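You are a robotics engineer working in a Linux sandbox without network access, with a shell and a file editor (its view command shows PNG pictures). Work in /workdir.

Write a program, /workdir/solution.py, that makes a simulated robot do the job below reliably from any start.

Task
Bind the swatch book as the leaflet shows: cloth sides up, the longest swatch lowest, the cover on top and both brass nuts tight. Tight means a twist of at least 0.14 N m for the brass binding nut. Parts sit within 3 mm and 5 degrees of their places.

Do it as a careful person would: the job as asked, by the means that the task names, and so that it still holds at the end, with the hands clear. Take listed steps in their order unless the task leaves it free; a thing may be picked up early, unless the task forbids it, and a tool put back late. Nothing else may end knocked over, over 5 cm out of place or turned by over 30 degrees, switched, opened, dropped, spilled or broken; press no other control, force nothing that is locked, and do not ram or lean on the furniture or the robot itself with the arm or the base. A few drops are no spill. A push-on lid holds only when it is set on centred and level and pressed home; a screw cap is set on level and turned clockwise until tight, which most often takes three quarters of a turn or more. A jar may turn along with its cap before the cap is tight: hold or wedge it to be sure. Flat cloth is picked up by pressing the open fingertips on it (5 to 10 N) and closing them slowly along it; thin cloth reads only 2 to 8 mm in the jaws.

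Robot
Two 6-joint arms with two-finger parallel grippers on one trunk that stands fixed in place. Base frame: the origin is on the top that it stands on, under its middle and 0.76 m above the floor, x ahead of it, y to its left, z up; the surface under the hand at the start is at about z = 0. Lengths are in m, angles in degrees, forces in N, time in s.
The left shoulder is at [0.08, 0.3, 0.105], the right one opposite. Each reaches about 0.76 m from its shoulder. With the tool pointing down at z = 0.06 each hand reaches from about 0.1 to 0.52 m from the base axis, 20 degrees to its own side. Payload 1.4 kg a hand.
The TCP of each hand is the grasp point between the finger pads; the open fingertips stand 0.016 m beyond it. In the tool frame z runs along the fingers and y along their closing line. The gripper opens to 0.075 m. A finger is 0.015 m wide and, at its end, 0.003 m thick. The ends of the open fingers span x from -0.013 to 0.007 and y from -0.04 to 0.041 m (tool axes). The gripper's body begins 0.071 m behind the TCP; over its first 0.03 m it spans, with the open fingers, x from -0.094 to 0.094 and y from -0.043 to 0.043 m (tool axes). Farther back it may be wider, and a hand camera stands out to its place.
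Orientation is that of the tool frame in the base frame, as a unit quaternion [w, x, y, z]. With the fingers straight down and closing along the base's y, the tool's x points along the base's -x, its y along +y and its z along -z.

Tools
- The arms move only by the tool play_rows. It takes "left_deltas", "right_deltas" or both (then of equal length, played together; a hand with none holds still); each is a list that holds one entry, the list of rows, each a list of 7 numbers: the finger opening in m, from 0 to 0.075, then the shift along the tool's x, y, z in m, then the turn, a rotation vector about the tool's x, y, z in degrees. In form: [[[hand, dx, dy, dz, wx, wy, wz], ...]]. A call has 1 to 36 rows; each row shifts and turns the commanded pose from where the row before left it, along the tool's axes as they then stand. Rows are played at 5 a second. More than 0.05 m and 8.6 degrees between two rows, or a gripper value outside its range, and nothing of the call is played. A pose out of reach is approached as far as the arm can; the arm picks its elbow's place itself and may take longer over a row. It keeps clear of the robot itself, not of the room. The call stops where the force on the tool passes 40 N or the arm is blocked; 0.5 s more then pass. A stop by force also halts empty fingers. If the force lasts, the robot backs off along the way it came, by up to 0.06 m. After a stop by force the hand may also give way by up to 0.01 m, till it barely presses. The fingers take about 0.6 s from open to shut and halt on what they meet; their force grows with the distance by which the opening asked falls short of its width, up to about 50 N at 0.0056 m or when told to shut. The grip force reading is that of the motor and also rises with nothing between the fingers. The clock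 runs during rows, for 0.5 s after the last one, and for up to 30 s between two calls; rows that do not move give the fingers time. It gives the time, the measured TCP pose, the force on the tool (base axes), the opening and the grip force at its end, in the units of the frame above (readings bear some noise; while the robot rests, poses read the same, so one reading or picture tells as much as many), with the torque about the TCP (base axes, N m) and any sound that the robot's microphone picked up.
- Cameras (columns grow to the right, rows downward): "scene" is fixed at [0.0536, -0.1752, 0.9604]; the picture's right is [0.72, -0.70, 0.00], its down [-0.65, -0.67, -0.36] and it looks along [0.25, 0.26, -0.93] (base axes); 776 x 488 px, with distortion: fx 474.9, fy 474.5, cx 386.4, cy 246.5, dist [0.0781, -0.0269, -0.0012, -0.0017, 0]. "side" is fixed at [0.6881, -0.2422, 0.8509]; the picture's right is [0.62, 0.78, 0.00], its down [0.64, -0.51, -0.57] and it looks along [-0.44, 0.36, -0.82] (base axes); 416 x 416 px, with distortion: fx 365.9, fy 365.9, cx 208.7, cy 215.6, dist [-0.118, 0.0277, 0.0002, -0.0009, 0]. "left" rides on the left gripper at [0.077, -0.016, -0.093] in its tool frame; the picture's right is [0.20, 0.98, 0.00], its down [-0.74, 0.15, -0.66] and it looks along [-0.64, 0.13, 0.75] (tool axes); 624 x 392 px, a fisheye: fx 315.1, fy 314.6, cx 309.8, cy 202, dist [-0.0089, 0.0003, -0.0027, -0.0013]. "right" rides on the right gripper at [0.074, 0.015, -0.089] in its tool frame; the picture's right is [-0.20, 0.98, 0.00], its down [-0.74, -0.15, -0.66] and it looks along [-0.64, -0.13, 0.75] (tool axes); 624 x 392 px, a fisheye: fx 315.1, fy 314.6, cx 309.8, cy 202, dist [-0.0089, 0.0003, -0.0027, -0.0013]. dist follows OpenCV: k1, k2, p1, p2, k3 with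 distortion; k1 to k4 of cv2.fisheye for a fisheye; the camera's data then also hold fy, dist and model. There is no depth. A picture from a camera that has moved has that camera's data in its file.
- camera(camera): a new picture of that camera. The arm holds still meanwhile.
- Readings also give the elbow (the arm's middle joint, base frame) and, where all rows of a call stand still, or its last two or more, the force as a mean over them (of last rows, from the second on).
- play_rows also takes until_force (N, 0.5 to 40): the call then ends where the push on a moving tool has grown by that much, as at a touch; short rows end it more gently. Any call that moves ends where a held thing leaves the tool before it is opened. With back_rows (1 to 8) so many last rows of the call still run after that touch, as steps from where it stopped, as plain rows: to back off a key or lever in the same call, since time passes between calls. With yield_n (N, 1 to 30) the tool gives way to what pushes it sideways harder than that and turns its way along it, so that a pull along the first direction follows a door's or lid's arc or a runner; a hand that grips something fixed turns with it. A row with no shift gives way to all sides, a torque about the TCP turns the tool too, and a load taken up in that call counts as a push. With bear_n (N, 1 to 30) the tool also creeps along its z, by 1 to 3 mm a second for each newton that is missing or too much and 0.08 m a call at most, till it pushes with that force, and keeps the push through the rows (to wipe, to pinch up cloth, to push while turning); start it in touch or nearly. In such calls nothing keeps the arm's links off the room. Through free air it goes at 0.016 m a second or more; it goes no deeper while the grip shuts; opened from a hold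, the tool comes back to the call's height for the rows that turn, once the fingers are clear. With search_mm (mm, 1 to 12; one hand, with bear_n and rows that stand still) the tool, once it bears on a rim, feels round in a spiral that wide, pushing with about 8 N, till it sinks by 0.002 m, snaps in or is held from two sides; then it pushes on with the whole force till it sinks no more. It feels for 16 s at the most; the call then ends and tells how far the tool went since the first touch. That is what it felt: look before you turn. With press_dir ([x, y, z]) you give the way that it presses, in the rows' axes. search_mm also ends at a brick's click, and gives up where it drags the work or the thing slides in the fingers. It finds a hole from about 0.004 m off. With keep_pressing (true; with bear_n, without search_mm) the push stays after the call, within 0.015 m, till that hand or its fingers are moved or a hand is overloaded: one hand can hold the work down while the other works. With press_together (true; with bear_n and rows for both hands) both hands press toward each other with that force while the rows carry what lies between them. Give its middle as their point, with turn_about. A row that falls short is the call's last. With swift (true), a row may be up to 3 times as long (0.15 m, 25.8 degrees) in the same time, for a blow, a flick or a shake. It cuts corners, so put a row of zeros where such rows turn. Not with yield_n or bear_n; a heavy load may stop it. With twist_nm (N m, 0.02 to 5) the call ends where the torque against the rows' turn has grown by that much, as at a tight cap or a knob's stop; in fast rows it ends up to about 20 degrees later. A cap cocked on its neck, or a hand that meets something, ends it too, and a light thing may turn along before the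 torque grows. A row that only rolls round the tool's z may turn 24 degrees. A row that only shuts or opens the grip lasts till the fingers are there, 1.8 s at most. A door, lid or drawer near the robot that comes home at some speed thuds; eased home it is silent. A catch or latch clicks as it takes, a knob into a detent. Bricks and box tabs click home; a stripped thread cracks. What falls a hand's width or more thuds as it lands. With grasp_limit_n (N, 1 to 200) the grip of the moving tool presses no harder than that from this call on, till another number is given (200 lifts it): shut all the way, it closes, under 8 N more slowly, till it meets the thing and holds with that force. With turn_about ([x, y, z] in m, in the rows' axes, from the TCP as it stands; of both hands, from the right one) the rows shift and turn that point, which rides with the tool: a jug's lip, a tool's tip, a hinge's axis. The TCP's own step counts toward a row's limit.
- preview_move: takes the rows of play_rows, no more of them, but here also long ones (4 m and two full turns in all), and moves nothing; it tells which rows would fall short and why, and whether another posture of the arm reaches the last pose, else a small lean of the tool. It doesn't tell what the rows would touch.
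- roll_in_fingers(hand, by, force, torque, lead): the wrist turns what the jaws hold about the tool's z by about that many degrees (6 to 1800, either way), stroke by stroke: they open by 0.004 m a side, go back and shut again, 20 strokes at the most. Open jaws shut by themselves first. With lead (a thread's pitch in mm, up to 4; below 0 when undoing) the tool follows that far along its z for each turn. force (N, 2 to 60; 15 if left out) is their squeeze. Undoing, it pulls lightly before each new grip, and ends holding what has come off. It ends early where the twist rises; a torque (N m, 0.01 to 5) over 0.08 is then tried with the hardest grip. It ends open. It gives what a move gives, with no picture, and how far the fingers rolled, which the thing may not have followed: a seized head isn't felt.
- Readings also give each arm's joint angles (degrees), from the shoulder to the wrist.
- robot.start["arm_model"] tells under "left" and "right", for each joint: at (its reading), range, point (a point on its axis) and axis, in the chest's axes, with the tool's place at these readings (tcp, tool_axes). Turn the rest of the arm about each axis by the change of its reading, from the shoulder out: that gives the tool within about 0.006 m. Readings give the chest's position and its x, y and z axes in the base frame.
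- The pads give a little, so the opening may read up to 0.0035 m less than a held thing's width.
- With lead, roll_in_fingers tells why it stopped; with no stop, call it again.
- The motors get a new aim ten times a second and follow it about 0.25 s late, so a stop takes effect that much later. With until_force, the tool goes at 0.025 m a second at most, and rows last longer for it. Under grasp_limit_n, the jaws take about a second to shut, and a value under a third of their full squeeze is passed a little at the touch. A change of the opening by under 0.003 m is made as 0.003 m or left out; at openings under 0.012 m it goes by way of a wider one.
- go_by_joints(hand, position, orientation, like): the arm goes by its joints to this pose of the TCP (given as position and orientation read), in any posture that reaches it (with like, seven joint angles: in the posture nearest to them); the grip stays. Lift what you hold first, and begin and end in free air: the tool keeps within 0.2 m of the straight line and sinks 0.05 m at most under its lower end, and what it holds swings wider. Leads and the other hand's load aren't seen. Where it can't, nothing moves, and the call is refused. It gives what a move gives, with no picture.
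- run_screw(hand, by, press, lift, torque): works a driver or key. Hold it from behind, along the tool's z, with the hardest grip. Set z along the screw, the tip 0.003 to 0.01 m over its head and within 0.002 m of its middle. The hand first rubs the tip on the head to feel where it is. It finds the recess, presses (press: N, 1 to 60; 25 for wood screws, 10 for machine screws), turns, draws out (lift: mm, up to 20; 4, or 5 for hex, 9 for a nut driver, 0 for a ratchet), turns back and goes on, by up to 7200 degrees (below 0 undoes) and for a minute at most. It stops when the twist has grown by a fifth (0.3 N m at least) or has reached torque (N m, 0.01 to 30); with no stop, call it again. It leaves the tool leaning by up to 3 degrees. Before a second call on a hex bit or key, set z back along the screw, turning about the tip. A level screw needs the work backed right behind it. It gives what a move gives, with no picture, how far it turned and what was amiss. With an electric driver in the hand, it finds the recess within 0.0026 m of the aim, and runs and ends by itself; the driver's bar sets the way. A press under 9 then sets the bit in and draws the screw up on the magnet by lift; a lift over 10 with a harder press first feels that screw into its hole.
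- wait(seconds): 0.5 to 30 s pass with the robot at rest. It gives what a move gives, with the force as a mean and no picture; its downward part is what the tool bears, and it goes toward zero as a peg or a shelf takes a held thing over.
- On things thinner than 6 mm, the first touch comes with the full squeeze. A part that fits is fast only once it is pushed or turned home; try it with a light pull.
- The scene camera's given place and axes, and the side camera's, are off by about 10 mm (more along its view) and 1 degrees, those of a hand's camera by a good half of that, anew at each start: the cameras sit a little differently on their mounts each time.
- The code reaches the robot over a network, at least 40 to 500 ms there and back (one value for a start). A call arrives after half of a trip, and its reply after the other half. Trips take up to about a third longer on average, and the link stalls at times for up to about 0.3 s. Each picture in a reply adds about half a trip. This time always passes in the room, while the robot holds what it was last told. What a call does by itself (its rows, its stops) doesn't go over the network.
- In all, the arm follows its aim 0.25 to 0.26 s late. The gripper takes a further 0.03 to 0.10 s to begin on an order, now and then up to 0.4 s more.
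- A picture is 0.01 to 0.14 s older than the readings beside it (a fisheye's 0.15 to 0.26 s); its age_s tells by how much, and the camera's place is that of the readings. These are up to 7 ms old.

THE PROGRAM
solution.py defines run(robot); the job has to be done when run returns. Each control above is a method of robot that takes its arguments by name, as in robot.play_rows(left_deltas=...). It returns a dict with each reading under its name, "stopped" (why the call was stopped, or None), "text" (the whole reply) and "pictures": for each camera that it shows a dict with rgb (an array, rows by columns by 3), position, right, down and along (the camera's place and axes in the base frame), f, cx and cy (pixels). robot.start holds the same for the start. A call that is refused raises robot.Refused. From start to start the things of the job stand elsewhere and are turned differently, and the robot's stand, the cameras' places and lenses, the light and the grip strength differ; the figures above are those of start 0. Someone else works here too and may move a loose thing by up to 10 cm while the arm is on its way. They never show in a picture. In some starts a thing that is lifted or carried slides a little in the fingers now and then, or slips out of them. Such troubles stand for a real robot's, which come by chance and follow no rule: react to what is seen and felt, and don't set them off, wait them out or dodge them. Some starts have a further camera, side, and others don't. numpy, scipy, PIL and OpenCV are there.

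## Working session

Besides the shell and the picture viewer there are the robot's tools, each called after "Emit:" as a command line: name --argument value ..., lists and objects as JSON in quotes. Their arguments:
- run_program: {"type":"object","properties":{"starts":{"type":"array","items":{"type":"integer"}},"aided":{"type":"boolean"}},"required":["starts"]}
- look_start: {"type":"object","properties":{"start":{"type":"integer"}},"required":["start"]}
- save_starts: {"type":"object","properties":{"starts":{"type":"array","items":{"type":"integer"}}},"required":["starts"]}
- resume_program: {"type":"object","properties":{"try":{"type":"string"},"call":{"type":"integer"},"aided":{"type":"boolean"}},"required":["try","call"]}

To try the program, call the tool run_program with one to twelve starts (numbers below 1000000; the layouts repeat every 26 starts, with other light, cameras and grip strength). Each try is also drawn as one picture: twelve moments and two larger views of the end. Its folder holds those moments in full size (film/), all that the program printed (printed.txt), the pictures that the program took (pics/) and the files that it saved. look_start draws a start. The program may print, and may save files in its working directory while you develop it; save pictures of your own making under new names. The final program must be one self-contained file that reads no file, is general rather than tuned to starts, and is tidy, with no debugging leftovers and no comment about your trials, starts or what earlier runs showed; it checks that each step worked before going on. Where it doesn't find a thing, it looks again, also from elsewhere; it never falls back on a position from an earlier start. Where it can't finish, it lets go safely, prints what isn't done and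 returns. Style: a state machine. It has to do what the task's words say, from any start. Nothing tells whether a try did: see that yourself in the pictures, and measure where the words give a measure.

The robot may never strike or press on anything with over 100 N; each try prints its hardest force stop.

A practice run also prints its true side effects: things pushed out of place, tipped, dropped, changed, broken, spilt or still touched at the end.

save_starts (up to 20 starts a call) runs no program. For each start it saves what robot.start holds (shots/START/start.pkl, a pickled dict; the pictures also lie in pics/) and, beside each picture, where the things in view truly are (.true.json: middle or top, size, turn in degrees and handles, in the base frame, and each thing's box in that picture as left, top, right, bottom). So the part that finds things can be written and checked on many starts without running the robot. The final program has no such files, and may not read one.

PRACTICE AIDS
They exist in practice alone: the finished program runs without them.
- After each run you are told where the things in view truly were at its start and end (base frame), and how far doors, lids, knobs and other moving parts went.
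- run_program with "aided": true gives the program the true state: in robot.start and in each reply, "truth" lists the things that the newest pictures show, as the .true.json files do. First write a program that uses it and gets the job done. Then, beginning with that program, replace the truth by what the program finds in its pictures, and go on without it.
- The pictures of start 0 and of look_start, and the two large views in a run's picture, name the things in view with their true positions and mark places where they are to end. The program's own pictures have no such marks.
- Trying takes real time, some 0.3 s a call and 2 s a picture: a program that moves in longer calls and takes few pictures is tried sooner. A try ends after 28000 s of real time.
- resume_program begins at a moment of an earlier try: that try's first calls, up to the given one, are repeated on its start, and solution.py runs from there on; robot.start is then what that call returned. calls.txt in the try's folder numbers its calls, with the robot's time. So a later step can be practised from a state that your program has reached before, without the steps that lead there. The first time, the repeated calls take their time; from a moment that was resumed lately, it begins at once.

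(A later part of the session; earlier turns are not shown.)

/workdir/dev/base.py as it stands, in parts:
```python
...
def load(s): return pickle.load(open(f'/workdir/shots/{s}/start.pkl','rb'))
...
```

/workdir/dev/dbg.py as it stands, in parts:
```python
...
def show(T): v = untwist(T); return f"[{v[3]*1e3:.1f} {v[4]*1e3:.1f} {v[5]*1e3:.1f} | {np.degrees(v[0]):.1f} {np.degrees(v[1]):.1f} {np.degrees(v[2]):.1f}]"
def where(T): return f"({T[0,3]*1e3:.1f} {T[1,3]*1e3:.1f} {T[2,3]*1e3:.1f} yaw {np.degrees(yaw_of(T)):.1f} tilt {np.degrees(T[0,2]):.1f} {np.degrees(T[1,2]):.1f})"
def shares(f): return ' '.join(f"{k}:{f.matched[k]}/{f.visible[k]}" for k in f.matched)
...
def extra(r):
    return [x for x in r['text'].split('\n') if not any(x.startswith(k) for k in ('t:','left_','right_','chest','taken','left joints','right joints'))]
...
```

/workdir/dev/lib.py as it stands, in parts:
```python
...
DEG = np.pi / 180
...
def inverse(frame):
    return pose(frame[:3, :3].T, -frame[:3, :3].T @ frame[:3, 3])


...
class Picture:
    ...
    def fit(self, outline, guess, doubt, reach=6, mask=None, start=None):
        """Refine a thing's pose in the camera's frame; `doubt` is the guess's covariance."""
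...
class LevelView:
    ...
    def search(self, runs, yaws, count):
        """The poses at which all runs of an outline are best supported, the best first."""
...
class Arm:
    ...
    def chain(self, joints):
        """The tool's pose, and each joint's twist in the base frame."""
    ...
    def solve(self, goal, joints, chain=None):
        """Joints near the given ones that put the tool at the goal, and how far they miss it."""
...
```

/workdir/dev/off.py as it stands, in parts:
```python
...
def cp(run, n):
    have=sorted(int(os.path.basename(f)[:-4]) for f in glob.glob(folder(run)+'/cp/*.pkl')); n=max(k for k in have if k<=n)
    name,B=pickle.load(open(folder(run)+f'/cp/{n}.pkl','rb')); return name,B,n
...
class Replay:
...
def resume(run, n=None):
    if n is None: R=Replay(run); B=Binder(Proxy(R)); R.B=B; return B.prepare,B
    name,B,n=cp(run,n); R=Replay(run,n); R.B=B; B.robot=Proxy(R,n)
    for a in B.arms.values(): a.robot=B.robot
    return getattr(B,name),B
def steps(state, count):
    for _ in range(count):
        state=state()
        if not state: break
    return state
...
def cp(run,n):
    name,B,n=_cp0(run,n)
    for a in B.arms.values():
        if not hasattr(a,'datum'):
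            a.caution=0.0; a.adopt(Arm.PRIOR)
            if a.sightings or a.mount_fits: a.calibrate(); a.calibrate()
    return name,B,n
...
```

```bash
cd /workdir; n=$(grep -n "DONE the cover" runs/020_start84/log.txt | cut -d: -f1); sed -n "$((n-4)),$((n+52))p" runs/020_start84/log.txt | cut -c1-260
```

```text
 585.9 #324 lay_down [8] left
 589.6 #327 inspect [8] left
    book (279.4 112.8 0.0 yaw -91.8 tilt 0.0 0.0) back [-1.7 0.4 0.0 | 0.0 0.0 0.2] | post 0:32/32 post 1:32/32 BACK(280 61 yaw -90)
    flat True spine:18/18 near:25/25 far:25/25 hole 0:12/20 hole 1:14/20 end:0/14 [0.3 0.1 -0.5 | -0.1 0.2 -0.3] TRUE(280 108 45 yaw -90 tilt 0)
    DONE the cover
 592.1 #329 choose [9] left
    plan left (129.5 85.3 14.0 yaw -90.0 tilt 0.0 0.0) S 0  over 0
 592.1 #330 approach [9] left
    seen 0@(131,77,16,0)
    measure (131.7 76.2 7.1 yaw -0.0 tilt 0.0 0.0) rim:47/48 bore:20/20 wall:21/22 TRUE(132 77 7 yaw 136 tilt 0) TRUE(378 181 7 yaw -71 tilt 0)
    plan left (131.7 76.2 14.1 yaw -90.0 tilt 0.0 0.0) S 0  over 0
 596.9 #333 grasp [9] left
    measure (131.7 76.0 7.1 yaw -90.0 tilt 0.0 0.0) rim:45/48 bore:17/20 wall:18/22 TRUE(132 77 7 yaw 136 tilt 0) TRUE(378 181 7 yaw -71 tilt 0)
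 605.5 #338 line_up [9] left
    held  [-0.8 0.3 0.9 | -0.2 -2.5 -0.0] at [66.3 -147.2 32.8 | -0.5 -1.9 1.7] rim:42/48 bore:16/20 wall:16/22 op 19.1 TRUE(131 77 86 yaw 136 tilt 0) TRUE(378 181 7 yaw -71 tilt 0)
    held  [-0.7 0.3 0.9 | -0.4 -2.5 -0.0] at [-13.7 5.1 24.6 | -0.1 -0.4 159.2] rim:38/48 bore:17/20 wall:15/22 op 19.1 TRUE(288 150 81 yaw -66 tilt 2) TRUE(378 181 7 yaw -71 tilt 0)
    book (279.4 112.8 0.0 yaw -91.8 tilt 0.0 0.0) back [-1.7 -3.5 0.0 | 0.0 0.0 -0.5] | post 0:32/32 post 1:20/32 BACK(280 61 yaw -90)
 614.6 #342 thread [9] left
    held  [-0.8 0.2 0.9 | -0.4 -2.0 -0.0] at [-0.3 -0.2 14.3 | -0.8 0.2 159.9] rim:41/48 bore:16/20 wall:17/22 op 19.1 TRUE(279 137 70 yaw -66 tilt 2) TRUE(378 181 7 yaw -71 tilt 0)
    book (277.9 113.6 0.0 yaw -90.7 tilt 0.0 0.0) back [-1.7 -3.5 0.0 | 0.0 0.0 -0.5] | post 0:0/0 post 1:32/32 BACK(280 61 yaw -90)
    settled [0.0 -0.4 -0.2 | 0.1 -0.0 -0.4] trim [-0.38  0.1  -0.5   0.59 -0.23 -0.49]
    held  [-0.8 0.3 1.0 | -0.4 -1.7 -0.0] at [-0.0 -0.9 8.2 | -0.5 -0.1 158.2] rim:39/48 bore:17/20 wall:14/22 op 19.1 TRUE(275 137 64 yaw -68 tilt 2) TRUE(378 181 7 yaw -71 tilt 0)
    held  [-0.8 0.2 0.9 | -0.5 -1.7 -0.0] at [0.0 -0.9 8.2 | -1.0 -0.5 158.3] rim:40/48 bore:16/20 wall:14/22 op 19.1 TRUE(276 137 64 yaw -68 tilt 2) TRUE(378 181 7 yaw -71 tilt 0)
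    held  [-0.8 0.3 0.9 | -0.6 -2.2 -0.0] at [-1.5 0.0 13.4 | 0.5 0.1 158.6] rim:41/48 bore:16/20 wall:17/22 op 19.1 TRUE(276 138 69 yaw -68 tilt 1) TRUE(378 181 7 yaw -71 tilt 0)
    book (277.9 113.5 0.0 yaw -90.8 tilt 0.0 0.0) back [-1.7 -3.5 0.0 | 0.0 0.0 -0.5] | post 0:0/0 post 1:32/32 BACK(280 61 yaw -90)
    settled [-1.0 -0.0 0.7 | -0.1 -0.2 -0.2] trim [-0.33  0.06 -0.6   0.58 -0.27 -0.48]
    held  [-0.8 0.3 0.9 | -0.6 -1.9 -0.0] at [-0.4 0.5 8.1 | -0.4 -0.1 158.3] rim:41/48 bore:16/20 wall:16/22 op 19.1 TRUE(277 137 64 yaw -68 tilt 2) TRUE(378 181 7 yaw -71 tilt 0)
    held  [-0.9 0.2 1.0 | -0.5 -1.5 0.0] at [-0.5 0.9 8.2 | -1.1 -0.7 158.4] rim:38/48 bore:16/20 wall:15/22 op 19.1 TRUE(277 137 64 yaw -68 tilt 2) TRUE(378 181 7 yaw -71 tilt 0)
    held  [-0.8 0.3 0.9 | -0.6 -2.3 0.0] at [2.0 -1.2 14.1 | 0.8 -0.6 158.4] rim:42/48 bore:16/20 wall:17/22 op 19.1 TRUE(275 135 70 yaw -68 tilt 1) TRUE(378 181 7 yaw -71 tilt 0)
    book (277.9 113.6 0.0 yaw -90.7 tilt 0.0 0.0) back [-1.7 -3.5 0.0 | 0.0 0.0 -0.5] | post 0:0/0 post 1:32/32 BACK(280 61 yaw -90)
    settled [-0.3 0.0 -0.6 | -0.0 0.0 -0.1] trim [-0.3   0.07 -0.56  0.51 -0.25 -0.49]
    held  [-0.8 0.2 1.0 | -0.7 -1.8 0.0] at [2.3 -0.8 8.2 | -1.1 -0.0 158.3] rim:40/48 bore:16/20 wall:17/22 op 19.1 TRUE(275 134 64 yaw -68 tilt 2) TRUE(378 181 7 yaw -71 tilt 0)
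    held  [-0.8 0.2 1.0 | -0.6 -1.5 0.0] at [2.7 0.1 8.4 | -2.0 -0.3 158.4] rim:40/48 bore:19/20 wall:17/22 op 19.1 TRUE(276 135 64 yaw -68 tilt 2) TRUE(378 181 7 yaw -71 tilt 0)
    held  [-0.8 0.3 1.0 | -0.6 -1.8 0.0] at [-3.2 1.5 13.2 | 0.4 -0.2 158.1] rim:41/48 bore:17/20 wall:17/22 op 19.1 TRUE(277 140 69 yaw -68 tilt 1) TRUE(378 181 7 yaw -71 tilt 0)
    book (278.0 113.6 0.0 yaw -90.7 tilt 0.0 0.0) back [-1.7 -3.5 0.0 | 0.0 0.0 -0.5] | post 0:0/0 post 1:32/32 BACK(280 60 yaw -90)
    settled [0.1 0.5 0.3 | -0.1 0.2 0.1] trim [-0.28  0.06 -0.59  0.51 -0.19 -0.44]
    held  [-0.8 0.3 0.9 | -0.6 -2.1 0.0] at [-2.6 1.5 8.0 | 0.2 -0.1 158.2] rim:40/48 bore:16/20 wall:16/22 op 19.1 TRUE(278 139 64 yaw -68 tilt 1) TRUE(378 181 7 yaw -71 tilt 0)
    held  [-0.9 0.3 0.8 | -0.5 -3.3 0.0] at [-1.6 2.9 3.8 | 1.4 -0.7 158.4] rim:39/48 bore:17/20 wall:17/22 op 19.1 TRUE(279 138 60 yaw -68 tilt 0) TRUE(378 181 7 yaw -71 tilt 0)
 666.0 #377 start_nut [9] left
    turned False 0.52 (1.8 2.0 3.3 yaw -48.9 tilt -0.8 0.5) j6 -95 F [ 0.7 -0.1  2.1] M [0.02, 0.18, 0.02] op 19.5 32.4
 672.6 #378 wind_back [9] left
    nut True (0.2 3.1 5.4 yaw 0.0 tilt 0.0 0.0) in hand [-1.67  1.47  2.8 ] rim:47/48 bore:17/20 wall:20/22 TRUE(279 138 59 yaw 85 tilt 0) TRUE(378 181 7 yaw -71 tilt 0)
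 677.2 #380 run_down [9] left
    turned False 1.05 (1.1 4.3 4.8 yaw -49.1 tilt 0.0 -0.0) j6 -97 F [ 1.8 -0.2  2.1] M [-0.13, 0.01, 0.02] op 20.1 13.0
 682.4 #381 wind_back [9] left
    nut False (-0.7 0.8 5.5 yaw -0.0 tilt 0.0 0.0) in hand [0.28 4.3  4.93] rim:11/48 bore:6/20 wall:2/22 TRUE(281 138 59 yaw -123 tilt 0) TRUE(378 181 7 yaw -71 tilt 0)
  SETBACK it is not on its post
 686.5 #383 recover [9] left
 689.8 #385 revisit_nut [9] left
    nut True (1.0 4.0 4.7 yaw 0.0 tilt 0.0 0.0) in hand [-1.92 -4.26 40.18] rim:48/48 bore:14/20 wall:19/22 TRUE(281 138 59 yaw -123 tilt 0) TRUE(378 181 7 yaw -71 tilt 0)
 694.5 #388 wind_back [9] left
    nut False (-3.0 0.2 8.2 yaw 0.0 tilt 0.0 0.0) in hand [-2.15  4.49  2.62] rim:7/48 bore:8/20 wall:2/22 TRUE(281 138 59 yaw -123 tilt 0) TRUE(378 181 7 yaw -71 tilt 0)
  SETBACK it is not on its post
 696.1 #390 recover [9] left
 699.4 #392 revisit_nut [9] left
    nut True (1.0 4.0 4.7 yaw -0.0 tilt 0.0 0.0) in hand [-0.55 -3.86 39.54] rim:46/48 bore:14/20 wall:20/22 TRUE(281 138 59 yaw -123 tilt 0) TRUE(378 181 7 yaw -71 tilt 0)
 704.1 #395 wind_back [9] left
```

```bash
cd /workdir && head -24 runs/020_start96/log.txt | cut -c1-400
```

```text
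   0.0 #0 prepare [0] left
   0.0 #0 locate_jig [0] left
  SETBACK the right arm was stopped: it fell short
  45.0 #13 recover [0] right
    seen 90@(417,227,11,-90) 129@(247,430,18,-91) 164@(167,443,21,-92)
  47.1 #16 choose [0] right
    plan left (167.2 443.3 17.0 yaw -92.1 tilt 0.0 0.0) R 0  over 0
  47.1 #17 approach [0] right
    ! 18 play_rows {} right hand out of reach, approached as far as the arm can: row 5 (row 5: joint 4 at its end (1 is at the shoulder); short by 0.022 m and 5.0 degrees)
  SETBACK the right arm was stopped: it fell short
  50.5 #18 recover [0] right
    seen 97@(337,413,20,-91) 153@(422,441,18,-91)
  52.6 #21 choose [0] right
    plan left (167.2 443.3 17.0 yaw -92.1 tilt 0.0 0.0) R 0  over 0
  52.6 #22 approach [0] right
    ! 23 play_rows {} right hand out of reach, approached as far as the arm can: row 2 (row 2: joint 4 at its end (1 is at the shoulder); short by 0.012 m and 3.0 degrees)
  SETBACK the right arm was stopped: it fell short
  55.4 #23 recover [0] right
    seen 
  57.5 #26 choose [0] right
    plan left (167.2 443.3 17.0 yaw -92.1 tilt 0.0 0.0) R 0  over 0
  57.5 #29 approach [0] right
    ! 30 play_rows {} right hand out of reach, approached as far as the arm can: row 2 (row 2: joint 4 at its end (1 is at the shoulder); short by 0.009 m and 2.0 degrees)
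  SETBACK the right arm was stopped: it fell short
```

```bash
cd /workdir && n=$(grep -n "DONE the cover" runs/020_start84/log.txt | cut -d: -f1); sed -n "$((n+53)),\$p" runs/020_start84/log.txt | cut -c1-200; cat > /tmp/q.py <<'E'
exec(open('/workdir/dev/off.py').read())
R=Replay('020_start96')
for n,what,args,r in R.R[:20]:
    if what=='play_rows': print(n, r['t'], np.round(r['right_joint angles']), np.round(r['right_position'],3), np.round(r['left_joint angles']), extra(r))
name,B,n=cp('020_start96',13); a=B.arms['right']; print(np.degrees(a.limits).T, where(a.jig), a.jig_sights, where(B.arms['left'].jig))
E
python3 /tmp/q.py | cut -c1-330
```

```text
    nut False (-2.9 0.7 8.2 yaw 0.0 tilt 0.0 0.0) in hand [-2.46  4.85  2.31] rim:6/48 bore:6/20 wall:4/22 TRUE(281 138 59 yaw -123 tilt 0) TRUE(378 181 7 yaw -71 tilt 0)
  SETBACK it is not on its post
 705.7 #397 recover [9] left
 708.7 #399 revisit_nut [9] left
    nut True (0.8 3.7 4.9 yaw 0.0 tilt 0.0 0.0) in hand [-0.67 -4.94 40.11] rim:30/48 bore:9/20 wall:18/22 TRUE(281 138 59 yaw -123 tilt 0) TRUE(378 181 7 yaw -71 tilt 0)
 713.4 #402 wind_back [9] left
    nut False (-2.9 0.7 8.3 yaw 0.0 tilt 0.0 0.0) in hand [-2.56  4.75  2.23] rim:6/48 bore:7/20 wall:5/22 TRUE(281 138 59 yaw -123 tilt 0) TRUE(378 181 7 yaw -71 tilt 0)
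  SETBACK it is not on its post
 715.0 #404 recover [9] left
 718.6 #406 revisit_nut [9] left
    nut False (-0.3 -0.2 12.9 yaw -0.0 tilt 0.0 0.0) in hand [ 0.05  0.64 33.21] rim:6/48 bore:6/20 wall:8/22 TRUE(281 138 59 yaw -123 tilt 0) TRUE(378 181 7 yaw -71 tilt 0)
 720.6 #408 recover [9] left
    seen 0@(376,180,15,-0) 0@(279,138,66,-0)
 723.5 #411 choose [9] left
    plan left (279.2 138.2 66.3 yaw -105.0 tilt 0.0 0.0) S 0  over 0
 723.5 #412 approach [9] left
    seen 0@(280,139,68,-0) 0@(375,181,18,0)
    measure (279.6 136.0 54.3 yaw -0.0 tilt 0.0 0.0) rim:45/48 bore:19/20 wall:18/22 TRUE(281 138 59 yaw -123 tilt 0) TRUE(378 181 7 yaw -71 tilt 0)
    plan left (279.6 136.0 61.3 yaw -135.0 tilt 0.0 0.0) S 0  over 0
 731.7 #415 grasp [9] left
    measure (278.1 136.4 54.3 yaw -135.0 tilt 0.0 0.0) rim:37/48 bore:18/20 wall:17/22 TRUE(281 138 59 yaw -123 tilt 0) TRUE(378 181 7 yaw -71 tilt 0)
 740.3 #420 line_up [9] left
    held  [0.1 0.6 1.8 | -0.1 0.9 0.0] at [0.5 0.0 28.5 | -1.9 1.4 -43.9] rim:38/48 bore:16/20 wall:17/22 op 19.1 TRUE(277 140 84 yaw -121 tilt 4) TRUE(378 181 7 yaw -71 tilt 0)
    held  [0.1 0.5 2.0 | -0.1 1.8 0.0] at [-14.1 6.0 22.8 | -1.3 0.3 158.5] rim:37/48 bore:16/20 wall:17/22 op 19.1 TRUE(283 151 79 yaw 81 tilt 2) TRUE(378 181 7 yaw -71 tilt 0)
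    book (277.9 113.7 0.0 yaw -90.7 tilt 0.0 0.0) back [-1.7 -3.5 0.0 | 0.0 0.0 -0.5] | post 0:18/32 post 1:0/32 BACK(252 220 yaw 113)
 751.5 #425 thread [9] left
    held  [-0.0 0.4 2.2 | -0.2 2.5 0.0] at [-0.5 -0.1 13.8 | -1.1 0.2 158.4] rim:36/48 bore:17/20 wall:18/22 op 19.1 TRUE(277 138 69 yaw 82 tilt 2) TRUE(378 181 7 yaw -71 tilt 0)
    book (277.9 113.8 0.0 yaw -90.6 tilt 0.0 0.0) back [-1.7 -3.5 0.0 | 0.0 0.0 -0.5] | post 0:0/0 post 1:0/32 BACK(246 208 yaw 113)
    settled [-0.3 0.1 0.8 | -0.1 -0.2 0.1] trim [-0.31 -0.29 -0.8   1.04 -0.24 -0.41]
    held  [0.0 0.3 1.9 | -0.4 0.9 0.0] at [-0.0 -0.1 7.3 | 2.2 -0.6 158.2] rim:32/48 bore:18/20 wall:17/22 op 19.1 TRUE(276 137 63 yaw 82 tilt 1) TRUE(378 181 7 yaw -71 tilt 0)
 757.6 #430 start_nut [9] left
    turned False 0.54 (-0.4 -1.7 7.3 yaw -49.4 tilt -0.1 1.0) j6 -98 F [ 1.2 -2.7 -0.2] M [-0.03, 0.01, 0.07] op 19.5 31.7
 764.3 #431 wind_back [9] left
    nut True (-2.0 -0.4 6.9 yaw 0.0 tilt 0.0 0.0) in hand [-2.29  0.88  8.7 ] rim:35/48 bore:20/20 wall:20/22 TRUE(275 139 62 yaw -125 tilt 1) TRUE(378 181 7 yaw -71 tilt 0)
 768.5 #433 run_down [9] left
    turned False 1.07 (-0.9 -1.9 6.4 yaw -49.3 tilt 0.0 0.5) j6 -97 F [ 1.9 -1.1  1.2] M [-0.07, 0.03, 0.07] op 20.1 12.3
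 773.8 #434 wind_back [9] left
    nut True (-3.0 -1.0 7.2 yaw 0.0 tilt 0.0 0.0) in hand [-2.17  1.01  6.35] rim:37/48 bore:17/20 wall:19/22 TRUE(275 141 62 yaw 26 tilt 1) TRUE(378 181 7 yaw -71 tilt 0)
 778.0 #436 run_down [9] left
    turned False 1.60 (-2.1 -2.6 6.8 yaw -49.3 tilt -0.1 0.4) j6 -97 F [ 5.1 -2.4  1.6] M [0.05, 0.19, -0.05] op 20.1 14.5
 783.2 #437 wind_back [9] left
    nut True (-3.3 -2.0 6.9 yaw 0.0 tilt 0.0 0.0) in hand [-1.59 -0.17  5.31] rim:37/48 bore:18/20 wall:18/22 TRUE(274 142 61 yaw 178 tilt 1) TRUE(378 181 7 yaw -71 tilt 0)
 787.4 #439 run_down [9] left
    turned False 2.13 (-3.2 -3.1 6.9 yaw -49.3 tilt -0.1 0.3) j6 -97 F [ 4.2 -3.1  2.7] M [0.03, 0.12, 0.05] op 20.1 12.6
 792.7 #440 wind_back [9] left
    nut False (-4.2 -2.3 7.2 yaw 0.0 tilt 0.0 0.0) in hand [-0.5  -0.44  5.45] rim:19/48 bore:12/20 wall:16/22 TRUE(273 142 61 yaw -33 tilt 1) TRUE(378 181 7 yaw -71 tilt 0)
  SETBACK it is not on its post
 796.9 #442 recover [9] left
 800.1 #444 revisit_nut [9] left
    nut True (-1.0 -3.3 10.5 yaw 0.0 tilt 0.0 0.0) in hand [ 0.24  2.37 35.07] rim:36/48 bore:16/20 wall:20/22 TRUE(273 142 61 yaw -33 tilt 1) TRUE(378 181 7 yaw -71 tilt 0)
 804.6 #447 wind_back [9] left
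    nut False (-3.4 -1.0 7.1 yaw 0.0 tilt 0.0 0.0) in hand [-2.71 -1.96  9.24] rim:14/48 bore:9/20 wall:6/22 TRUE(273 142 61 yaw -33 tilt 1) TRUE(378 181 7 yaw -71 tilt 0)
  SETBACK it is not on its post
 806.3 #449 finish [9] left
END 815.7 452 previews 23 todo 2
1 6.3 [-60. -20.   0.  94.  85.  90.  -0.] [ 0.16 -0.47  0.23] [ 0. 25.  0. 78. 78. 90.  0.] []
2 10.8 [-60. -20.   0.  94.  85.  90.  -0.] [ 0.16 -0.47  0.23] [ 27.  -3.   0. 111.  71.  90. -64.] []
4 14.5 [-60. -20.   0.  94.  85.  90.  -0.] [ 0.16 -0.47  0.23] [ 30.  -9.   0. 117.  73.  91. -26.] []
6 19.6 [-60. -20.   0.  95.  85.  90.  -0.] [ 0.16 -0.47  0.23] [  25.   -0.    0.  109.   72.   91. -100.] []
8 28.9 [-60. -20.   0.  95.  85.  90.  -0.] [ 0.16 -0.47  0.23] [-60. -20.   0.  95.  85.  90.   0.] []
9 35.4 [ 60.  31.   0.  69.  68.  84. -29.] [0.28 0.06 0.1 ] [-60. -20.   0.  95.  85.  90.   0.] []
11 39.6 [70. 31.  0. 68. 64. 93. 17.] [0.21 0.11 0.11] [-60. -20.   0.  95.  85.  90.   0.] []
13 45.0 [ 58.  49.   0.  36.  78.  78. -64.] [0.34 0.13 0.12] [-60. -20.   0.  95.  85.  90.   0.] []
14 46.0 [ 58.  49.   0.  36.  78.  78. -64.] [0.34 0.13 0.12] [-60. -20.   0.  95.  85.  90.   0.] []
15 47.1 [ 58.  49.   0.  36.  78.  78. -64.] [0.34 0.13 0.12] [-60. -20.   0.  95.  85.  90.   0.] []
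18 50.5 [ 46.  38.   0.  44.  80.  82. -52.] [0.39 0.03 0.17] [-60. -20.   0.  95.  85.  90.   0.] ['right hand out of reach, approached as far as the arm can: row 5 (row 5: joint 4 at its end (1 is at the shoulder); short by 0.022 m and 5.0 degrees)']
19 51.5 [ 46.  38.   0.  44.  80.  82. -52.] [0.39 0.03 0.17] [-60. -20.   0.  95.  85.  90.   0.] []
20 52.6 [ 46.  38.   0.  44.  80.  82. -52.] [0.39 0.03 0.17] [-60. -20.   0.  95.  85.  90.   0.] []
[[-148.  -88.    2.  -88.    2. -118.]
 [ 173.  118.  175.   88.  178.  118.]] (271.1 239.1 0.0 yaw -90.9 tilt 0.0 0.0) 1 (280.0 211.8 0.0 yaw -90.5 tilt 0.0 0.0)
```

```bash
cd /workdir && cat > /tmp/q.py <<'E'
exec(open('/workdir/dev/off.py').read())
state,B=resume('020_start96')
_p=Arm.play_rows
def pr(a,frames,**o):
    r=_p(a,frames,**o); q=a.solve(frames[-1],a.joints,a.chain)[0]
    print(a.side,len(frames),'lag',show(inverse(frames[-1])@a.read_tool),'cmd',np.degrees(q),'is',np.degrees(a.joints),'F',a.force, 'trim',np.degrees(a.trim))
    if a.stopped:
        for f in frames: q=a.solve(f,q,a.chain)[0]; print('     ',np.degrees(q), where(f))
        raise SystemExit
    return r
Arm.play_rows=pr
_l=Arm.learn
def le(a,p,fit,h=None):
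    print('  before',where(p.eye@fit.in_camera),shares(fit)); _l(a,p,fit,h); print('  after',where(p.eye@fit.in_camera),where(a.jig), np.degrees(a.calibration[:6]))
Arm.learn=le
steps(state,3)
E
python3 /tmp/q.py 2>&1| cut -c1-260 | tail -38
```

```text
   0.0 #0 prepare [0] left
   0.0 #0 locate_jig [0] left
right 22 lag [-3.1 -0.2 -0.7 | -0.1 -0.4 -0.6] cmd [-60.2 -20.   95.   85.   90.    0. ] is [-60.19 -19.67  94.44  84.82  89.93  -0.58] F [ 1.09 -0.77  2.37] trim [0. 0. 0. 0. 0. 0.]
left 19 lag [0.3 0.4 -0.2 | 0.0 0.0 -0.4] cmd [ 27.46  -2.77 111.07  70.8   90.09 -63.77] is [ 27.32  -2.65 110.89  70.88  90.08 -63.49] F [ 2.05 -0.79  1.42] trim [0. 0. 0. 0. 0. 0.]
  before (279.7 216.0 0.6 yaw -89.8 tilt 0.6 -1.3) inner:112/112 outer:95/99 post 0:21/32 post 1:32/32
  after (279.9 211.4 0.0 yaw -90.5 tilt -0.0 -0.0) (279.9 211.4 0.0 yaw -90.5 tilt 0.0 0.0) [-0.   -0.13 -0.13 -0.77 -0.89 -0.74]
left 10 lag [-1.2 1.5 -0.2 | -0.1 -0.3 0.3] cmd [ 29.62  -8.89 116.69  73.02  91.1  -25.16] is [ 29.41  -8.84 116.53  72.8   91.02 -25.72] F [ 3.01 -1.04  1.48] trim [-0.02  0.03 -0.01  0.05 -0.01 -0.03]
  before (280.6 212.2 -0.6 yaw -90.6 tilt -0.1 0.0) inner:98/99 outer:66/91 post 0:30/32 post 1:27/32
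  after (280.7 211.0 -0.3 yaw -91.3 tilt -0.1 0.0) (280.4 210.9 0.0 yaw -91.2 tilt 0.0 0.0) [-0.06 -0.04 -0.15 -0.86 -0.94 -1.44]
left 16 lag [-0.6 -0.6 0.8 | 0.0 0.1 0.0] cmd [ 24.97  -0.36 108.85  71.98  90.96 -99.71] is [ 25.14  -0.49 109.19  71.78  91.08 -99.57] F [-1.59  0.11 -0.6 ] trim [-0.01  0.08 -0.02  0.04 -0.05  0.12]
  before (279.9 211.7 -0.8 yaw -90.9 tilt 0.3 0.3) inner:109/109 outer:99/107 post 0:23/24 post 1:32/32
  after (279.7 212.1 -0.7 yaw -90.3 tilt 0.2 0.2) (280.0 211.8 0.0 yaw -90.5 tilt 0.0 0.0) [-0.01 -0.12 -0.17 -0.85 -0.92 -0.8 ]
left 37 lag [0.7 -0.6 -0.5 | -0.1 -0.1 0.5] cmd [-60.2  -19.98  94.93  85.14  89.92   0.1 ] is [-59.78 -20.23  95.04  85.15  90.19   0.04] F [0.61 0.25 0.33] trim [ 0.    0.02 -0.07  0.14 -0.07  0.1 ]
right 29 lag [2.7 0.8 -1.8 | 0.2 0.5 0.4] cmd [ 59.49  31.52  68.69  68.14  83.78 -29.66] is [ 59.53  31.15  68.98  68.55  84.24 -29.24] F [-3.68 -5.69 -2.41] trim [ 0.07 -0.13  0.22  0.07  0.03  0.23]
  before (273.9 248.8 18.9 yaw -92.3 tilt -1.4 -3.3) inner:90/112 outer:93/112 post 0:26/32 post 1:24/32
  after (271.0 238.6 0.6 yaw -90.9 tilt 0.1 0.3) (271.1 239.1 0.0 yaw -90.9 tilt 0.0 0.0) [ 0.03  0.63  0.15  1.05  0.36 -1.51]
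right 12 lag [0.9 -1.3 1.6 | -0.0 0.5 -0.2] cmd [70.06 30.66 68.2  63.78 93.02 17.27] is [69.87 31.02 68.   64.13 92.8  16.89] F [0.65 0.83 0.32] trim [-0.05 -0.01  0.1  -0.04 -0.09  0.05]
right 17 lag [-12.4 -24.5 -1.0 | 6.0 -2.8 -1.2] cmd [ 57.61  49.06  36.09  84.54  78.34 -64.35] is [ 57.67  48.42  36.94  77.57  78.45 -64.17] F [-6.59 -8.26 -6.2 ] trim [-0.03 -0.13  0.19 -0.08 -0.05  0.1 ]
      [70.06 30.66 68.2  63.78 93.02 17.27] (205.1 112.9 111.3 yaw -128.0 tilt 8.7 15.0)
      [69.02 32.01 66.37 65.28 91.83 12.68] (212.5 110.1 109.7 yaw -124.2 tilt 7.5 14.4)
      [68.36 32.99 64.62 66.39 91.05  8.23] (218.7 109.2 110.4 yaw -120.2 tilt 6.8 14.3)
      [67.62 34.11 62.64 67.65 90.17  3.18] (225.9 108.3 111.1 yaw -115.7 tilt 6.0 14.2)
      [66.76 35.39 60.36 69.1  89.16 -2.61] (234.3 107.3 111.9 yaw -110.5 tilt 5.1 14.1)
      [65.79 36.84 57.79 70.74 88.01 -9.16] (243.9 106.3 112.7 yaw -104.7 tilt 4.1 14.0)
      [ 64.73  38.42  54.98  72.52  86.76 -16.3 ] (254.5 105.5 113.5 yaw -98.5 tilt 3.0 14.0)
      [ 63.62  40.08  52.04  74.39  85.45 -23.78] (265.6 104.9 114.0 yaw -91.9 tilt 1.8 13.9)
      [ 62.51  41.73  49.11  76.26  84.14 -31.26] (276.7 104.5 114.4 yaw -85.3 tilt 0.7 14.0)
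      [ 61.46  43.31  46.3   78.04  82.89 -38.4 ] (287.2 104.4 114.6 yaw -79.1 tilt -0.4 14.1)
      [ 60.49  44.76  43.73  79.68  81.74 -44.94] (296.7 104.4 114.7 yaw -73.4 tilt -1.4 14.2)
      [ 59.63  46.04  41.45  81.13  80.73 -50.74] (304.9 104.6 114.6 yaw -68.3 tilt -2.3 14.3)
      [ 58.88  47.16  39.47  82.39  79.84 -55.79] (311.8 104.9 114.5 yaw -63.9 tilt -3.1 14.4)
      [ 58.22  48.14  37.72  83.5   79.07 -60.24] (317.9 105.2 114.4 yaw -60.0 tilt -3.8 14.5)
      [ 57.61  49.05  36.1   84.53  78.34 -64.35] (323.3 105.6 114.2 yaw -56.4 tilt -4.4 14.7)
      [ 57.61  49.05  36.1   84.53  78.34 -64.35] (323.3 105.6 114.2 yaw -56.4 tilt -4.4 14.7)
      [ 57.61  49.05  36.1   84.53  78.34 -64.35] (323.3 105.6 114.2 yaw -56.4 tilt -4.4 14.7)
```

```bash
cd /workdir && ls runs/020_start96/film runs/020_start96/pics | tr '\n' ' '; cat > /tmp/q.py <<'E'
exec(open('/workdir/dev/off.py').read())
for run in ('019_start70','020_start96'):
    R=Replay(run)
    for n,what,args,r in R.R[:16]:
        if what=='play_rows' and n>8: print(n, r['t'], np.round(r['right_joint angles'],1), np.round(r['right_position'],3), r['right_wrist_force'], r['right_wrist_torque'], r['right_elbow'])
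name,B,n=cp('019_start70',300); print(np.degrees(B.arms['right'].calibration[:6]),B.arms['right'].calibration[6:12])
E
python3 /tmp/q.py 2>&1| cut -c1-260 | tail -38
```

```text
runs/020_start96/film: 00_0s.png 01_6s.png 02_14s.png 03_20s.png 04_29s.png 05_35s.png 06_50s.png 07_56s.png 08_62s.png 09_67s.png 10_73s.png 11_76s.png  runs/020_start96/pics: 000_left.json 000_left.png 000_right.json 000_right.png 000_scene.json 000_scene.png 000_side.json 000_side.png 004_left.json 004_left.png 007_left.json 007_left.png 010_left.json 010_left.png 015_right.json 015_right.png 017_right.json 017_right.png 022_right.json 022_right.png 028_right.json 028_right.png 034_right.json 034_right.png 042_right.json 042_right.png 048_right.json 048_right.png 9 28.4 [-59.9 -19.8   0.   94.7  84.9  90.1  -0.2] [ 0.16 -0.47  0.23] [1.1, 0.1, 0.1] [-0.02, -0.04, -0.01] [0.0248, -0.24, 0.353]
10 34.7 [ 58.6  31.    0.   68.1  68.9  83.5 -31. ] [0.28 0.06 0.11] [-1.5, -3.2, -1.8] [0.01, 0.0, -0.05] [0.141, -0.1673, 0.3311]
12 38.5 [69.4 29.9  0.  69.7 63.9 92.  16.9] [0.2  0.11 0.11] [-0.8, -3.0, -1.8] [0.05, 0.04, 0.04] [0.1132, -0.158, 0.334]
14 43.4 [ 56.8  46.5   0.   41.6  78.9  77.8 -64.7] [0.33 0.11 0.11] [-4.0, -4.6, -3.3] [0.29, -0.26, 0.0] [0.176, -0.123, 0.287]
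16 52.0 [-60.4 -19.9   0.   95.2  85.7  90.   -0.5] [ 0.15 -0.46  0.23] [0.1, 1.1, -1.9] [-0.05, -0.01, 0.0] [0.025, -0.239, 0.3528]
9 35.4 [ 59.6  31.1   0.   69.1  68.4  84.3 -29.1] [0.28 0.06 0.1 ] [-1.5, -3.4, -0.8] [-0.01, -0.04, -0.02] [0.1389, -0.165, 0.3309]
11 39.6 [69.9 31.   0.  68.  64.2 92.9 17. ] [0.21 0.11 0.11] [1.1, 1.9, 0.7] [-0.05, 0.04, 0.02] [0.113, -0.1529, 0.331]
13 45.0 [ 57.7  48.7   0.   36.4  77.9  78.5 -64.2] [0.34 0.13 0.12] [-5.4, -7.2, -6.3] [0.64, -0.42, -0.06] [0.177, -0.115, 0.2788]
14 46.0 [ 57.7  48.7   0.   36.4  77.9  78.5 -64.2] [0.34 0.13 0.12] [-4.3, -6.4, -4.6] [0.67, -0.42, 0.02] [0.177, -0.115, 0.2788]
15 47.1 [ 57.7  48.7   0.   36.4  77.9  78.5 -64.2] [0.34 0.13 0.12] [-5.6, -7.1, -5.4] [0.66, -0.43, -0.03] [0.177, -0.115, 0.2788]
[ 0.18  0.26  1.17  2.12  1.45 -1.17] [ 0.   -0.03 -0.07 -0.16 -0.26  0.  ]
```

View /workdir/runs/020_start96/film.png

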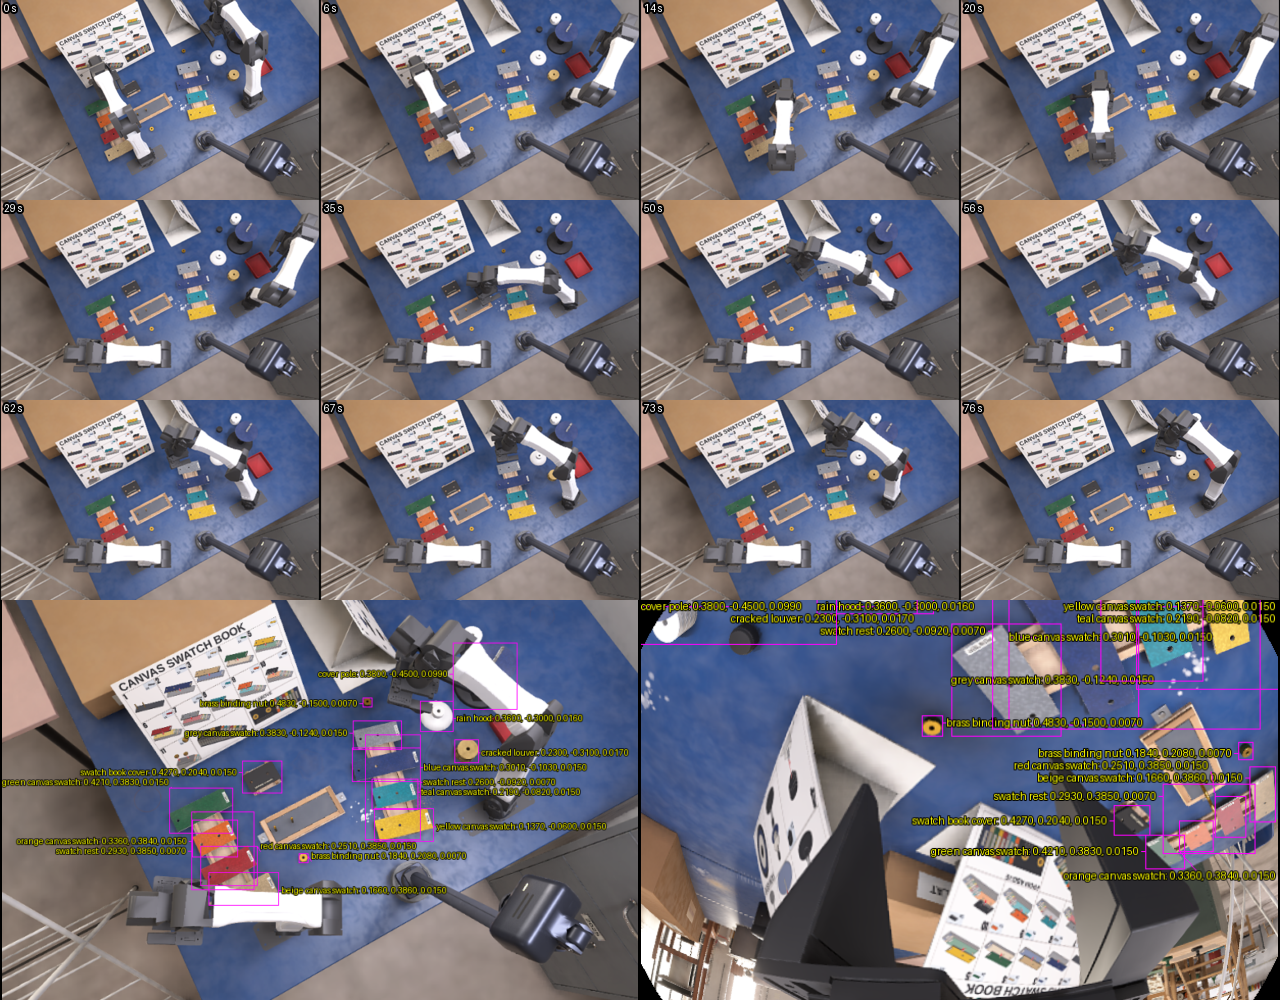

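```bash
cd /workdir && cat > /tmp/q.py <<'E'
exec(open('/workdir/dev/off.py').read())
rows=[]
for d in sorted(glob.glob('/workdir/runs/0[12][0569]_start*')):
    if not os.path.exists(d+'/replies.pkl'): continue
    R=Replay(os.path.basename(d)); arms={s:Arm(R,s) for s in ('left','right')}
    for n,what,args,r in R.R:
        if what!='play_rows': continue
        for s,a in arms.items():
            q=np.radians(r[s+'_joint angles'])[a.JOINTS]
            if q[3]<72*DEG or np.abs(q-a.parked).max()<3*DEG: continue
            T,tw=a.chain(q); F=np.array(r[s+'_wrist_force']); M=np.array(r[s+'_wrist_torque'])+np.cross(T[:3,3],F)
            rows.append((os.path.basename(d),n,s,np.degrees(q),tw.T@np.r_[M,F]))
pickle.dump(rows,open('/tmp/rows.pkl','wb'))
Q=np.array([r[3] for r in rows]); Tq=np.array([r[4] for r in rows]); print(len(rows), np.percentile(Tq[:,3],[1,5,50,95,99]))
for r in sorted(rows,key=lambda r:r[4][3])[:16]: print(r[0],r[1],r[2],r[3].round(),r[4].round(2))
for lo in range(60,120,5):
    m=(Q[:,4]>=lo)&(Q[:,4]<lo+5)
    if m.any(): print('j5',lo,m.sum(),'max pitch',Q[m,3].max())
E
python3 /tmp/q.py 2>&1| cut -c1-200 | tail -38
```

```text
4475 [-1.54 -0.83 -0.07  1.02  1.89]
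019_start57 313 right [ 61.  45.  52.  76.  86. -28.] [ 0.24 -1.33 -3.37 -3.15 -0.03 -0.31]
019_start58 436 right [ 63.  44.  53.  72.  86. -27.] [-0.01 -1.45 -3.38 -3.11 -0.   -0.27]
015_start21 294 right [ 61.  46.  52.  76.  86. -26.] [ 0.87 -0.96 -3.02 -3.01 -0.21 -0.23]
016_start32 327 right [ 63.  47.  48.  77.  86. -28.] [ 0.29 -1.76 -3.18 -2.76 -0.05 -0.17]
016_start32 273 right [ 62.  46.  50.  74.  85. -29.] [ 0.45 -1.45 -3.02 -2.73 -0.13 -0.23]
015_start21 218 right [ 62.  43.  56.  74.  88. -26.] [ 0.16 -1.4  -3.08 -2.66 -0.03 -0.17]
016_start31 156 right [ 61.  42.  58.  74.  86. -30.] [ 0.04 -1.12 -2.97 -2.66 -0.01 -0.26]
019_start57 310 right [ 70.  47.  43.  83.  87. -20.] [ 0.43 -1.51 -2.79 -2.59 -0.16 -0.21]
020_start96 35 right [ 34.  21.  59.  83.  86. -38.] [ 0.29 -0.92 -2.58 -2.58 -0.03 -0.32]
020_start84 275 right [ 61.  39.  53.  78.  86. -27.] [-0.06 -1.3  -2.78 -2.44  0.11 -0.22]
019_start76 429 left [ 43.  56.  29.  77.  82. -29.] [-0.51 -0.79 -1.93 -2.39  0.2  -0.24]
015_start21 237 right [ 62.  44.  54.  75.  88. -25.] [-0.31 -1.38 -2.76 -2.31  0.22 -0.19]
016_start31 236 right [ 61.  43.  56.  74.  86. -28.] [ 0.2  -1.13 -2.6  -2.26 -0.03 -0.17]
015_start18 157 right [ 77.  46.  48.  81.  88. -14.] [ 0.08 -1.13 -2.46 -2.26  0.03 -0.22]
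020_start96 40 right [ 28.  14.  66.  84.  87. -32.] [ 0.48 -0.83 -2.42 -2.25 -0.11 -0.14]
015_start4 34 right [ 70.  45.  50.  77.  86. -20.] [-0.33 -0.77 -2.24 -2.24  0.12 -0.18]
j5 65 7 max pitch 81.8
j5 70 6 max pitch 86.0
j5 75 41 max pitch 85.5
j5 80 204 max pitch 86.1
j5 85 1855 max pitch 88.0
j5 90 2247 max pitch 87.0
j5 95 50 max pitch 86.8
j5 100 9 max pitch 86.7
j5 105 40 max pitch 84.1
j5 110 16 max pitch 84.6
```

```bash
cd /workdir && cat > /tmp/q.py <<'E'
exec(open('/workdir/dev/off.py').read())
rows=pickle.load(open('/tmp/rows.pkl','rb'))
for r in rows:
    if r[0]=='020_start96' and r[2]=='right' and r[1]<32 or r[0]=='019_start70' and r[1]==14: print(r[0],r[1],r[3].round(1),r[4].round(2))
R=Replay('020_start96'); print([r for r in R.R if r[0]==13][0][3]['text'])
E
python3 /tmp/q.py 2>&1| cut -c1-200 | tail -38; sed -n 12,16p runs/020_start96/calls.txt | cut -c1-300
```

```text
019_start70 14 [ 56.8  46.5  41.6  78.9  77.8 -64.7] [ 0.38  1.13  1.59  1.2  -0.09  0.18]
020_start96 13 [ 57.7  48.7  36.4  77.9  78.5 -64.2] [ 0.26  2.19  2.5   1.72 -0.11  0.31]
020_start96 14 [ 57.7  48.7  36.4  77.9  78.5 -64.2] [ 0.09  1.35  1.78  1.3  -0.06  0.17]
020_start96 15 [ 57.7  48.7  36.4  77.9  78.5 -64.2] [ 0.4   1.72  2.22  1.66 -0.16  0.28]
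020_start96 18 [ 46.3  37.5  43.5  80.1  82.1 -52.1] [-0.07  0.91  1.54  1.    0.01  0.13]
020_start96 19 [ 46.3  37.5  43.6  80.1  82.1 -52.1] [-0.23  0.89  0.66 -0.14  0.04 -0.07]
020_start96 20 [ 46.3  37.5  43.6  80.1  82.1 -52.1] [ 0.33  0.76  0.63 -0.1  -0.18 -0.02]
020_start96 23 [ 42.9  32.7  48.4  81.1  83.1 -48.4] [ 0.07  1.11  1.58  0.82 -0.09  0.08]
020_start96 24 [ 42.8  32.7  48.4  81.1  83.1 -48.4] [ 0.38  0.72  0.12 -0.73 -0.19 -0.11]
020_start96 25 [ 42.8  32.7  48.4  81.1  83.1 -48.4] [ 0.15  0.44 -0.28 -1.02 -0.1  -0.18]
020_start96 30 [ 38.5  26.9  53.7  82.1  84.4 -44. ] [ 0.29 -0.12 -0.92 -1.34 -0.14 -0.13]
020_start96 31 [ 38.4  26.9  53.7  82.1  84.4 -44. ] [ 0.15 -0.16 -0.85 -1.25 -0.05 -0.21]
t: 45.0
left_position: [0.1553, 0.4648, 0.234]
left_orientation: [0.15, -0.492, 0.853, 0.088]
left_wrist_force: [0.9, 0.2, 0.1]
left_mean force: [0.4, -0.04, -0.22]
left_wrist_torque: [-0.02, 0.01, 0.01]
left_opening: 0.075
left_grip_force: 0.0
left_joint angles: [-59.8, -20.2, 0.0, 95.1, 85.2, 90.2, 0.0]
left_elbow: [0.024, 0.2381, 0.353]
right_position: [0.3374, 0.1284, 0.1202]
right_orientation: [-0.153, 0.867, -0.465, -0.091]
right_wrist_force: [-5.4, -7.2, -6.3]
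right_mean force: [-6.59, -8.26, -6.2]
right_wrist_torque: [0.64, -0.42, -0.06]
right_opening: 0.075
right_grip_force: 0.0
right_joint angles: [57.7, 48.7, 0.0, 36.4, 77.9, 78.5, -64.2]
right_elbow: [0.177, -0.115, 0.2788]
right joints allow a turn about the tool's z of: [10.0, -50.0]
chest position: [-0.0001, -0.0, 0.105]
chest axes: [[1.0, 0.0, 0.0], [0.0, 1.0, 0.0], [0.0, 0.0, 1.0]]
12 39.9 s camera
13 45.0 s play_rows
14 46.0 s play_rows
15 47.1 s play_rows
16 47.4 s camera
```

```bash
cd /workdir && cat > /tmp/q.py <<'E'
exec(open('/workdir/dev/off.py').read())
import re
rows=[]
for d in sorted(glob.glob('/workdir/runs/0[12][069]_start*')):
    if not os.path.exists(d+'/replies.pkl'): continue
    R=Replay(os.path.basename(d))
    for n,what,args,r in R.R:
        if what!='play_rows': continue
        for s in ('left','right'):
            m=re.search(s+r" joints allow a turn about the tool's z of: \[(.*), (.*)\]",r['text'])
            if m: rows.append((os.path.basename(d),n,s,np.array(r[s+'_joint angles'])[[0,1,3,4,5,6]],float(m[1]),float(m[2])))
print(len(rows)); odd=[r for r in rows if r[4]<min(170,118-r[3][5])-12 or r[5]>max(-170,-118-r[3][5])+12]
print(len(odd)); 
for r in rows[:5]: print(r[0],r[1],r[2],r[3].round(),r[4:])
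for r in odd[::max(1,len(odd)//22)]: print(r[0],r[1],r[2],r[3].round(),r[4:])
E
python3 /tmp/q.py 2>&1| cut -c1-200 | tail -38
```

```text
9114
7142
016_start27 1 right [-60. -20.  95.  85.  90.  -0.] (130.0, -130.0)
016_start27 2 left [ 29.  -3. 110.  72.  90. -62.] (50.0, -190.0)
016_start27 4 left [ 25.   7. 100.  72.  88. -31.] (90.0, -160.0)
016_start27 6 left [ 38. -12. 119.  74.  88. -83.] (30.0, -220.0)
016_start27 8 left [ 68.   8.  67.  85.  90. -25.] (90.0, -150.0)
016_start27 2 left [ 29.  -3. 110.  72.  90. -62.] (50.0, -190.0)
016_start31 127 left [ 10.  23.  82.  73.  88. -86.] (30.0, -210.0)
016_start32 500 left [ 32.  10. 105.  70.  90.  96.] (220.0, -20.0)
016_start35 316 left [ 47.  11. 105.  63.  89. -41.] (70.0, -170.0)
016_start39 236 left [ 50.   9.  95.  72.  91. -42.] (70.0, -170.0)
016_start41 427 left [ 44.   1. 116.  64.  88. -97.] (20.0, -230.0)
016_start44 109 left [ 37.   3. 114.  63.  92. -53.] (60.0, -180.0)
019_start56 405 left [ 28.   1. 114.  66.  90.  92.] (220.0, -20.0)
019_start57 505 left [ 36.   5. 112.  60.  87.  95.] (220.0, -20.0)
019_start61 306 left [ 27.  -0. 117.  62.  89.  96.] (230.0, -20.0)
019_start64 143 left [  5.  20. 100.  56.  89. -82.] (30.0, -210.0)
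019_start67 352 left [ 26.   1. 116.  64.  87.  93.] (220.0, -20.0)
019_start70 118 left [ 81.  32.  82.  67.  91. -24.] (90.0, -150.0)
019_start72 362 left [ 27.  -1. 118.  62.  88.  98.] (230.0, -10.0)
019_start76 250 left [ 38.  -0. 117.  61.  93. -51.] (60.0, -180.0)
020_start100 376 left [ 27.  -0. 111.  69.  89.  88.] (220.0, -20.0)
020_start80 147 left [ -9. -14. 140.  52.  90. -96.] (20.0, -230.0)
020_start81 244 left [ 38.  30.  73.  77.  90. -62.] (50.0, -190.0)
020_start84 103 left [ 45.  14. 101.  63.  83. -43.] (70.0, -170.0)
020_start85 277 left [ 31. -12. 127.  62.  91. -89.] (20.0, -230.0)
020_start92 60 left [ 29.  11.  99.  72.  90. -60.] (50.0, -190.0)
020_start95 237 left [ 27.  29.  74.  75.  88. -51.] (60.0, -180.0)
020_start97 355 left [ 18.  -6. 124.  61.  91.  93.] (230.0, -20.0)
```

```bash
cd /workdir && sed -i 's/odd=\[r for.*$/odd=[r for r in rows if r[4]<118+r[3][5]-14 or r[5]>-118+r[3][5]+14]/; /rows\[:5\]/d' /tmp/q.py && python3 /tmp/q.py 2>&1| cut -c1-200 | tail -38
```

```text
9114
1816
016_start27 65 left [ -14.   38.   60.   81.   88. -103.] (10.0, -40.0)
016_start31 164 right [ 61.  42.  65.  67.  86. -30.] (150.0, -90.0)
016_start32 136 right [ 48.  -9. 135.  44.  86. -23.] (150.0, -100.0)
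016_start32 331 right [ 63.  49.  46.  77.  86. -29.] (150.0, -90.0)
016_start35 30 right [ 21.  14.  95.  71.  82. -94.] (220.0, -20.0)
016_start35 254 right [ 70.  46.  44.  80.  87. -21.] (140.0, -100.0)
016_start39 20 right [ 55.  32.  67.  83.  87. -68.] (190.0, -40.0)
016_start41 41 right [ 17.  14. 108.  52.  80. 110.] (0.0, -240.0)
016_start50 462 left [ 12. -24. 135.  76. 111. -64.] (20.0, -210.0)
019_start57 47 right [ 20.  10.  99.  70.  82. -82.] (210.0, -30.0)
019_start58 76 right [ 11.  10.  99.  64.  82. -60.] (190.0, -50.0)
019_start58 291 right [ 59.  28.  82.  48.  78. -28.] (150.0, -90.0)
019_start58 409 right [ 62.  45.  46.  77.  85. -27.] (150.0, -90.0)
019_start61 153 right [ 62.  41.  66.  65.  86. -30.] (150.0, -90.0)
019_start64 183 right [ 62.  43.  56.  74.  86. -30.] (150.0, -90.0)
019_start67 182 right [ 62.  37.  57.  68.  81. -27.] (150.0, -90.0)
019_start70 396 right [ 68.  34.  85.  51.  78. 116.] (0.0, -240.0)
019_start73 9 right [ 57.  30.  68.  76.  79. 112.] (0.0, -70.0)
019_start76 211 left [87. 28. 85. 49. 90. -4.] (90.0, -120.0)
020_start100 261 right [ 60.  37.  55.  78.  85. -24.] (150.0, -90.0)
020_start82 293 right [ 43.  -6. 116.  62.  86. -25.] (150.0, -90.0)
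020_start84 252 right [ 57.  19.  85.  54.  78. -31.] (150.0, -80.0)
020_start96 37 right [ 34.  21.  59.  83.  86. -38.] (10.0, -80.0)
```

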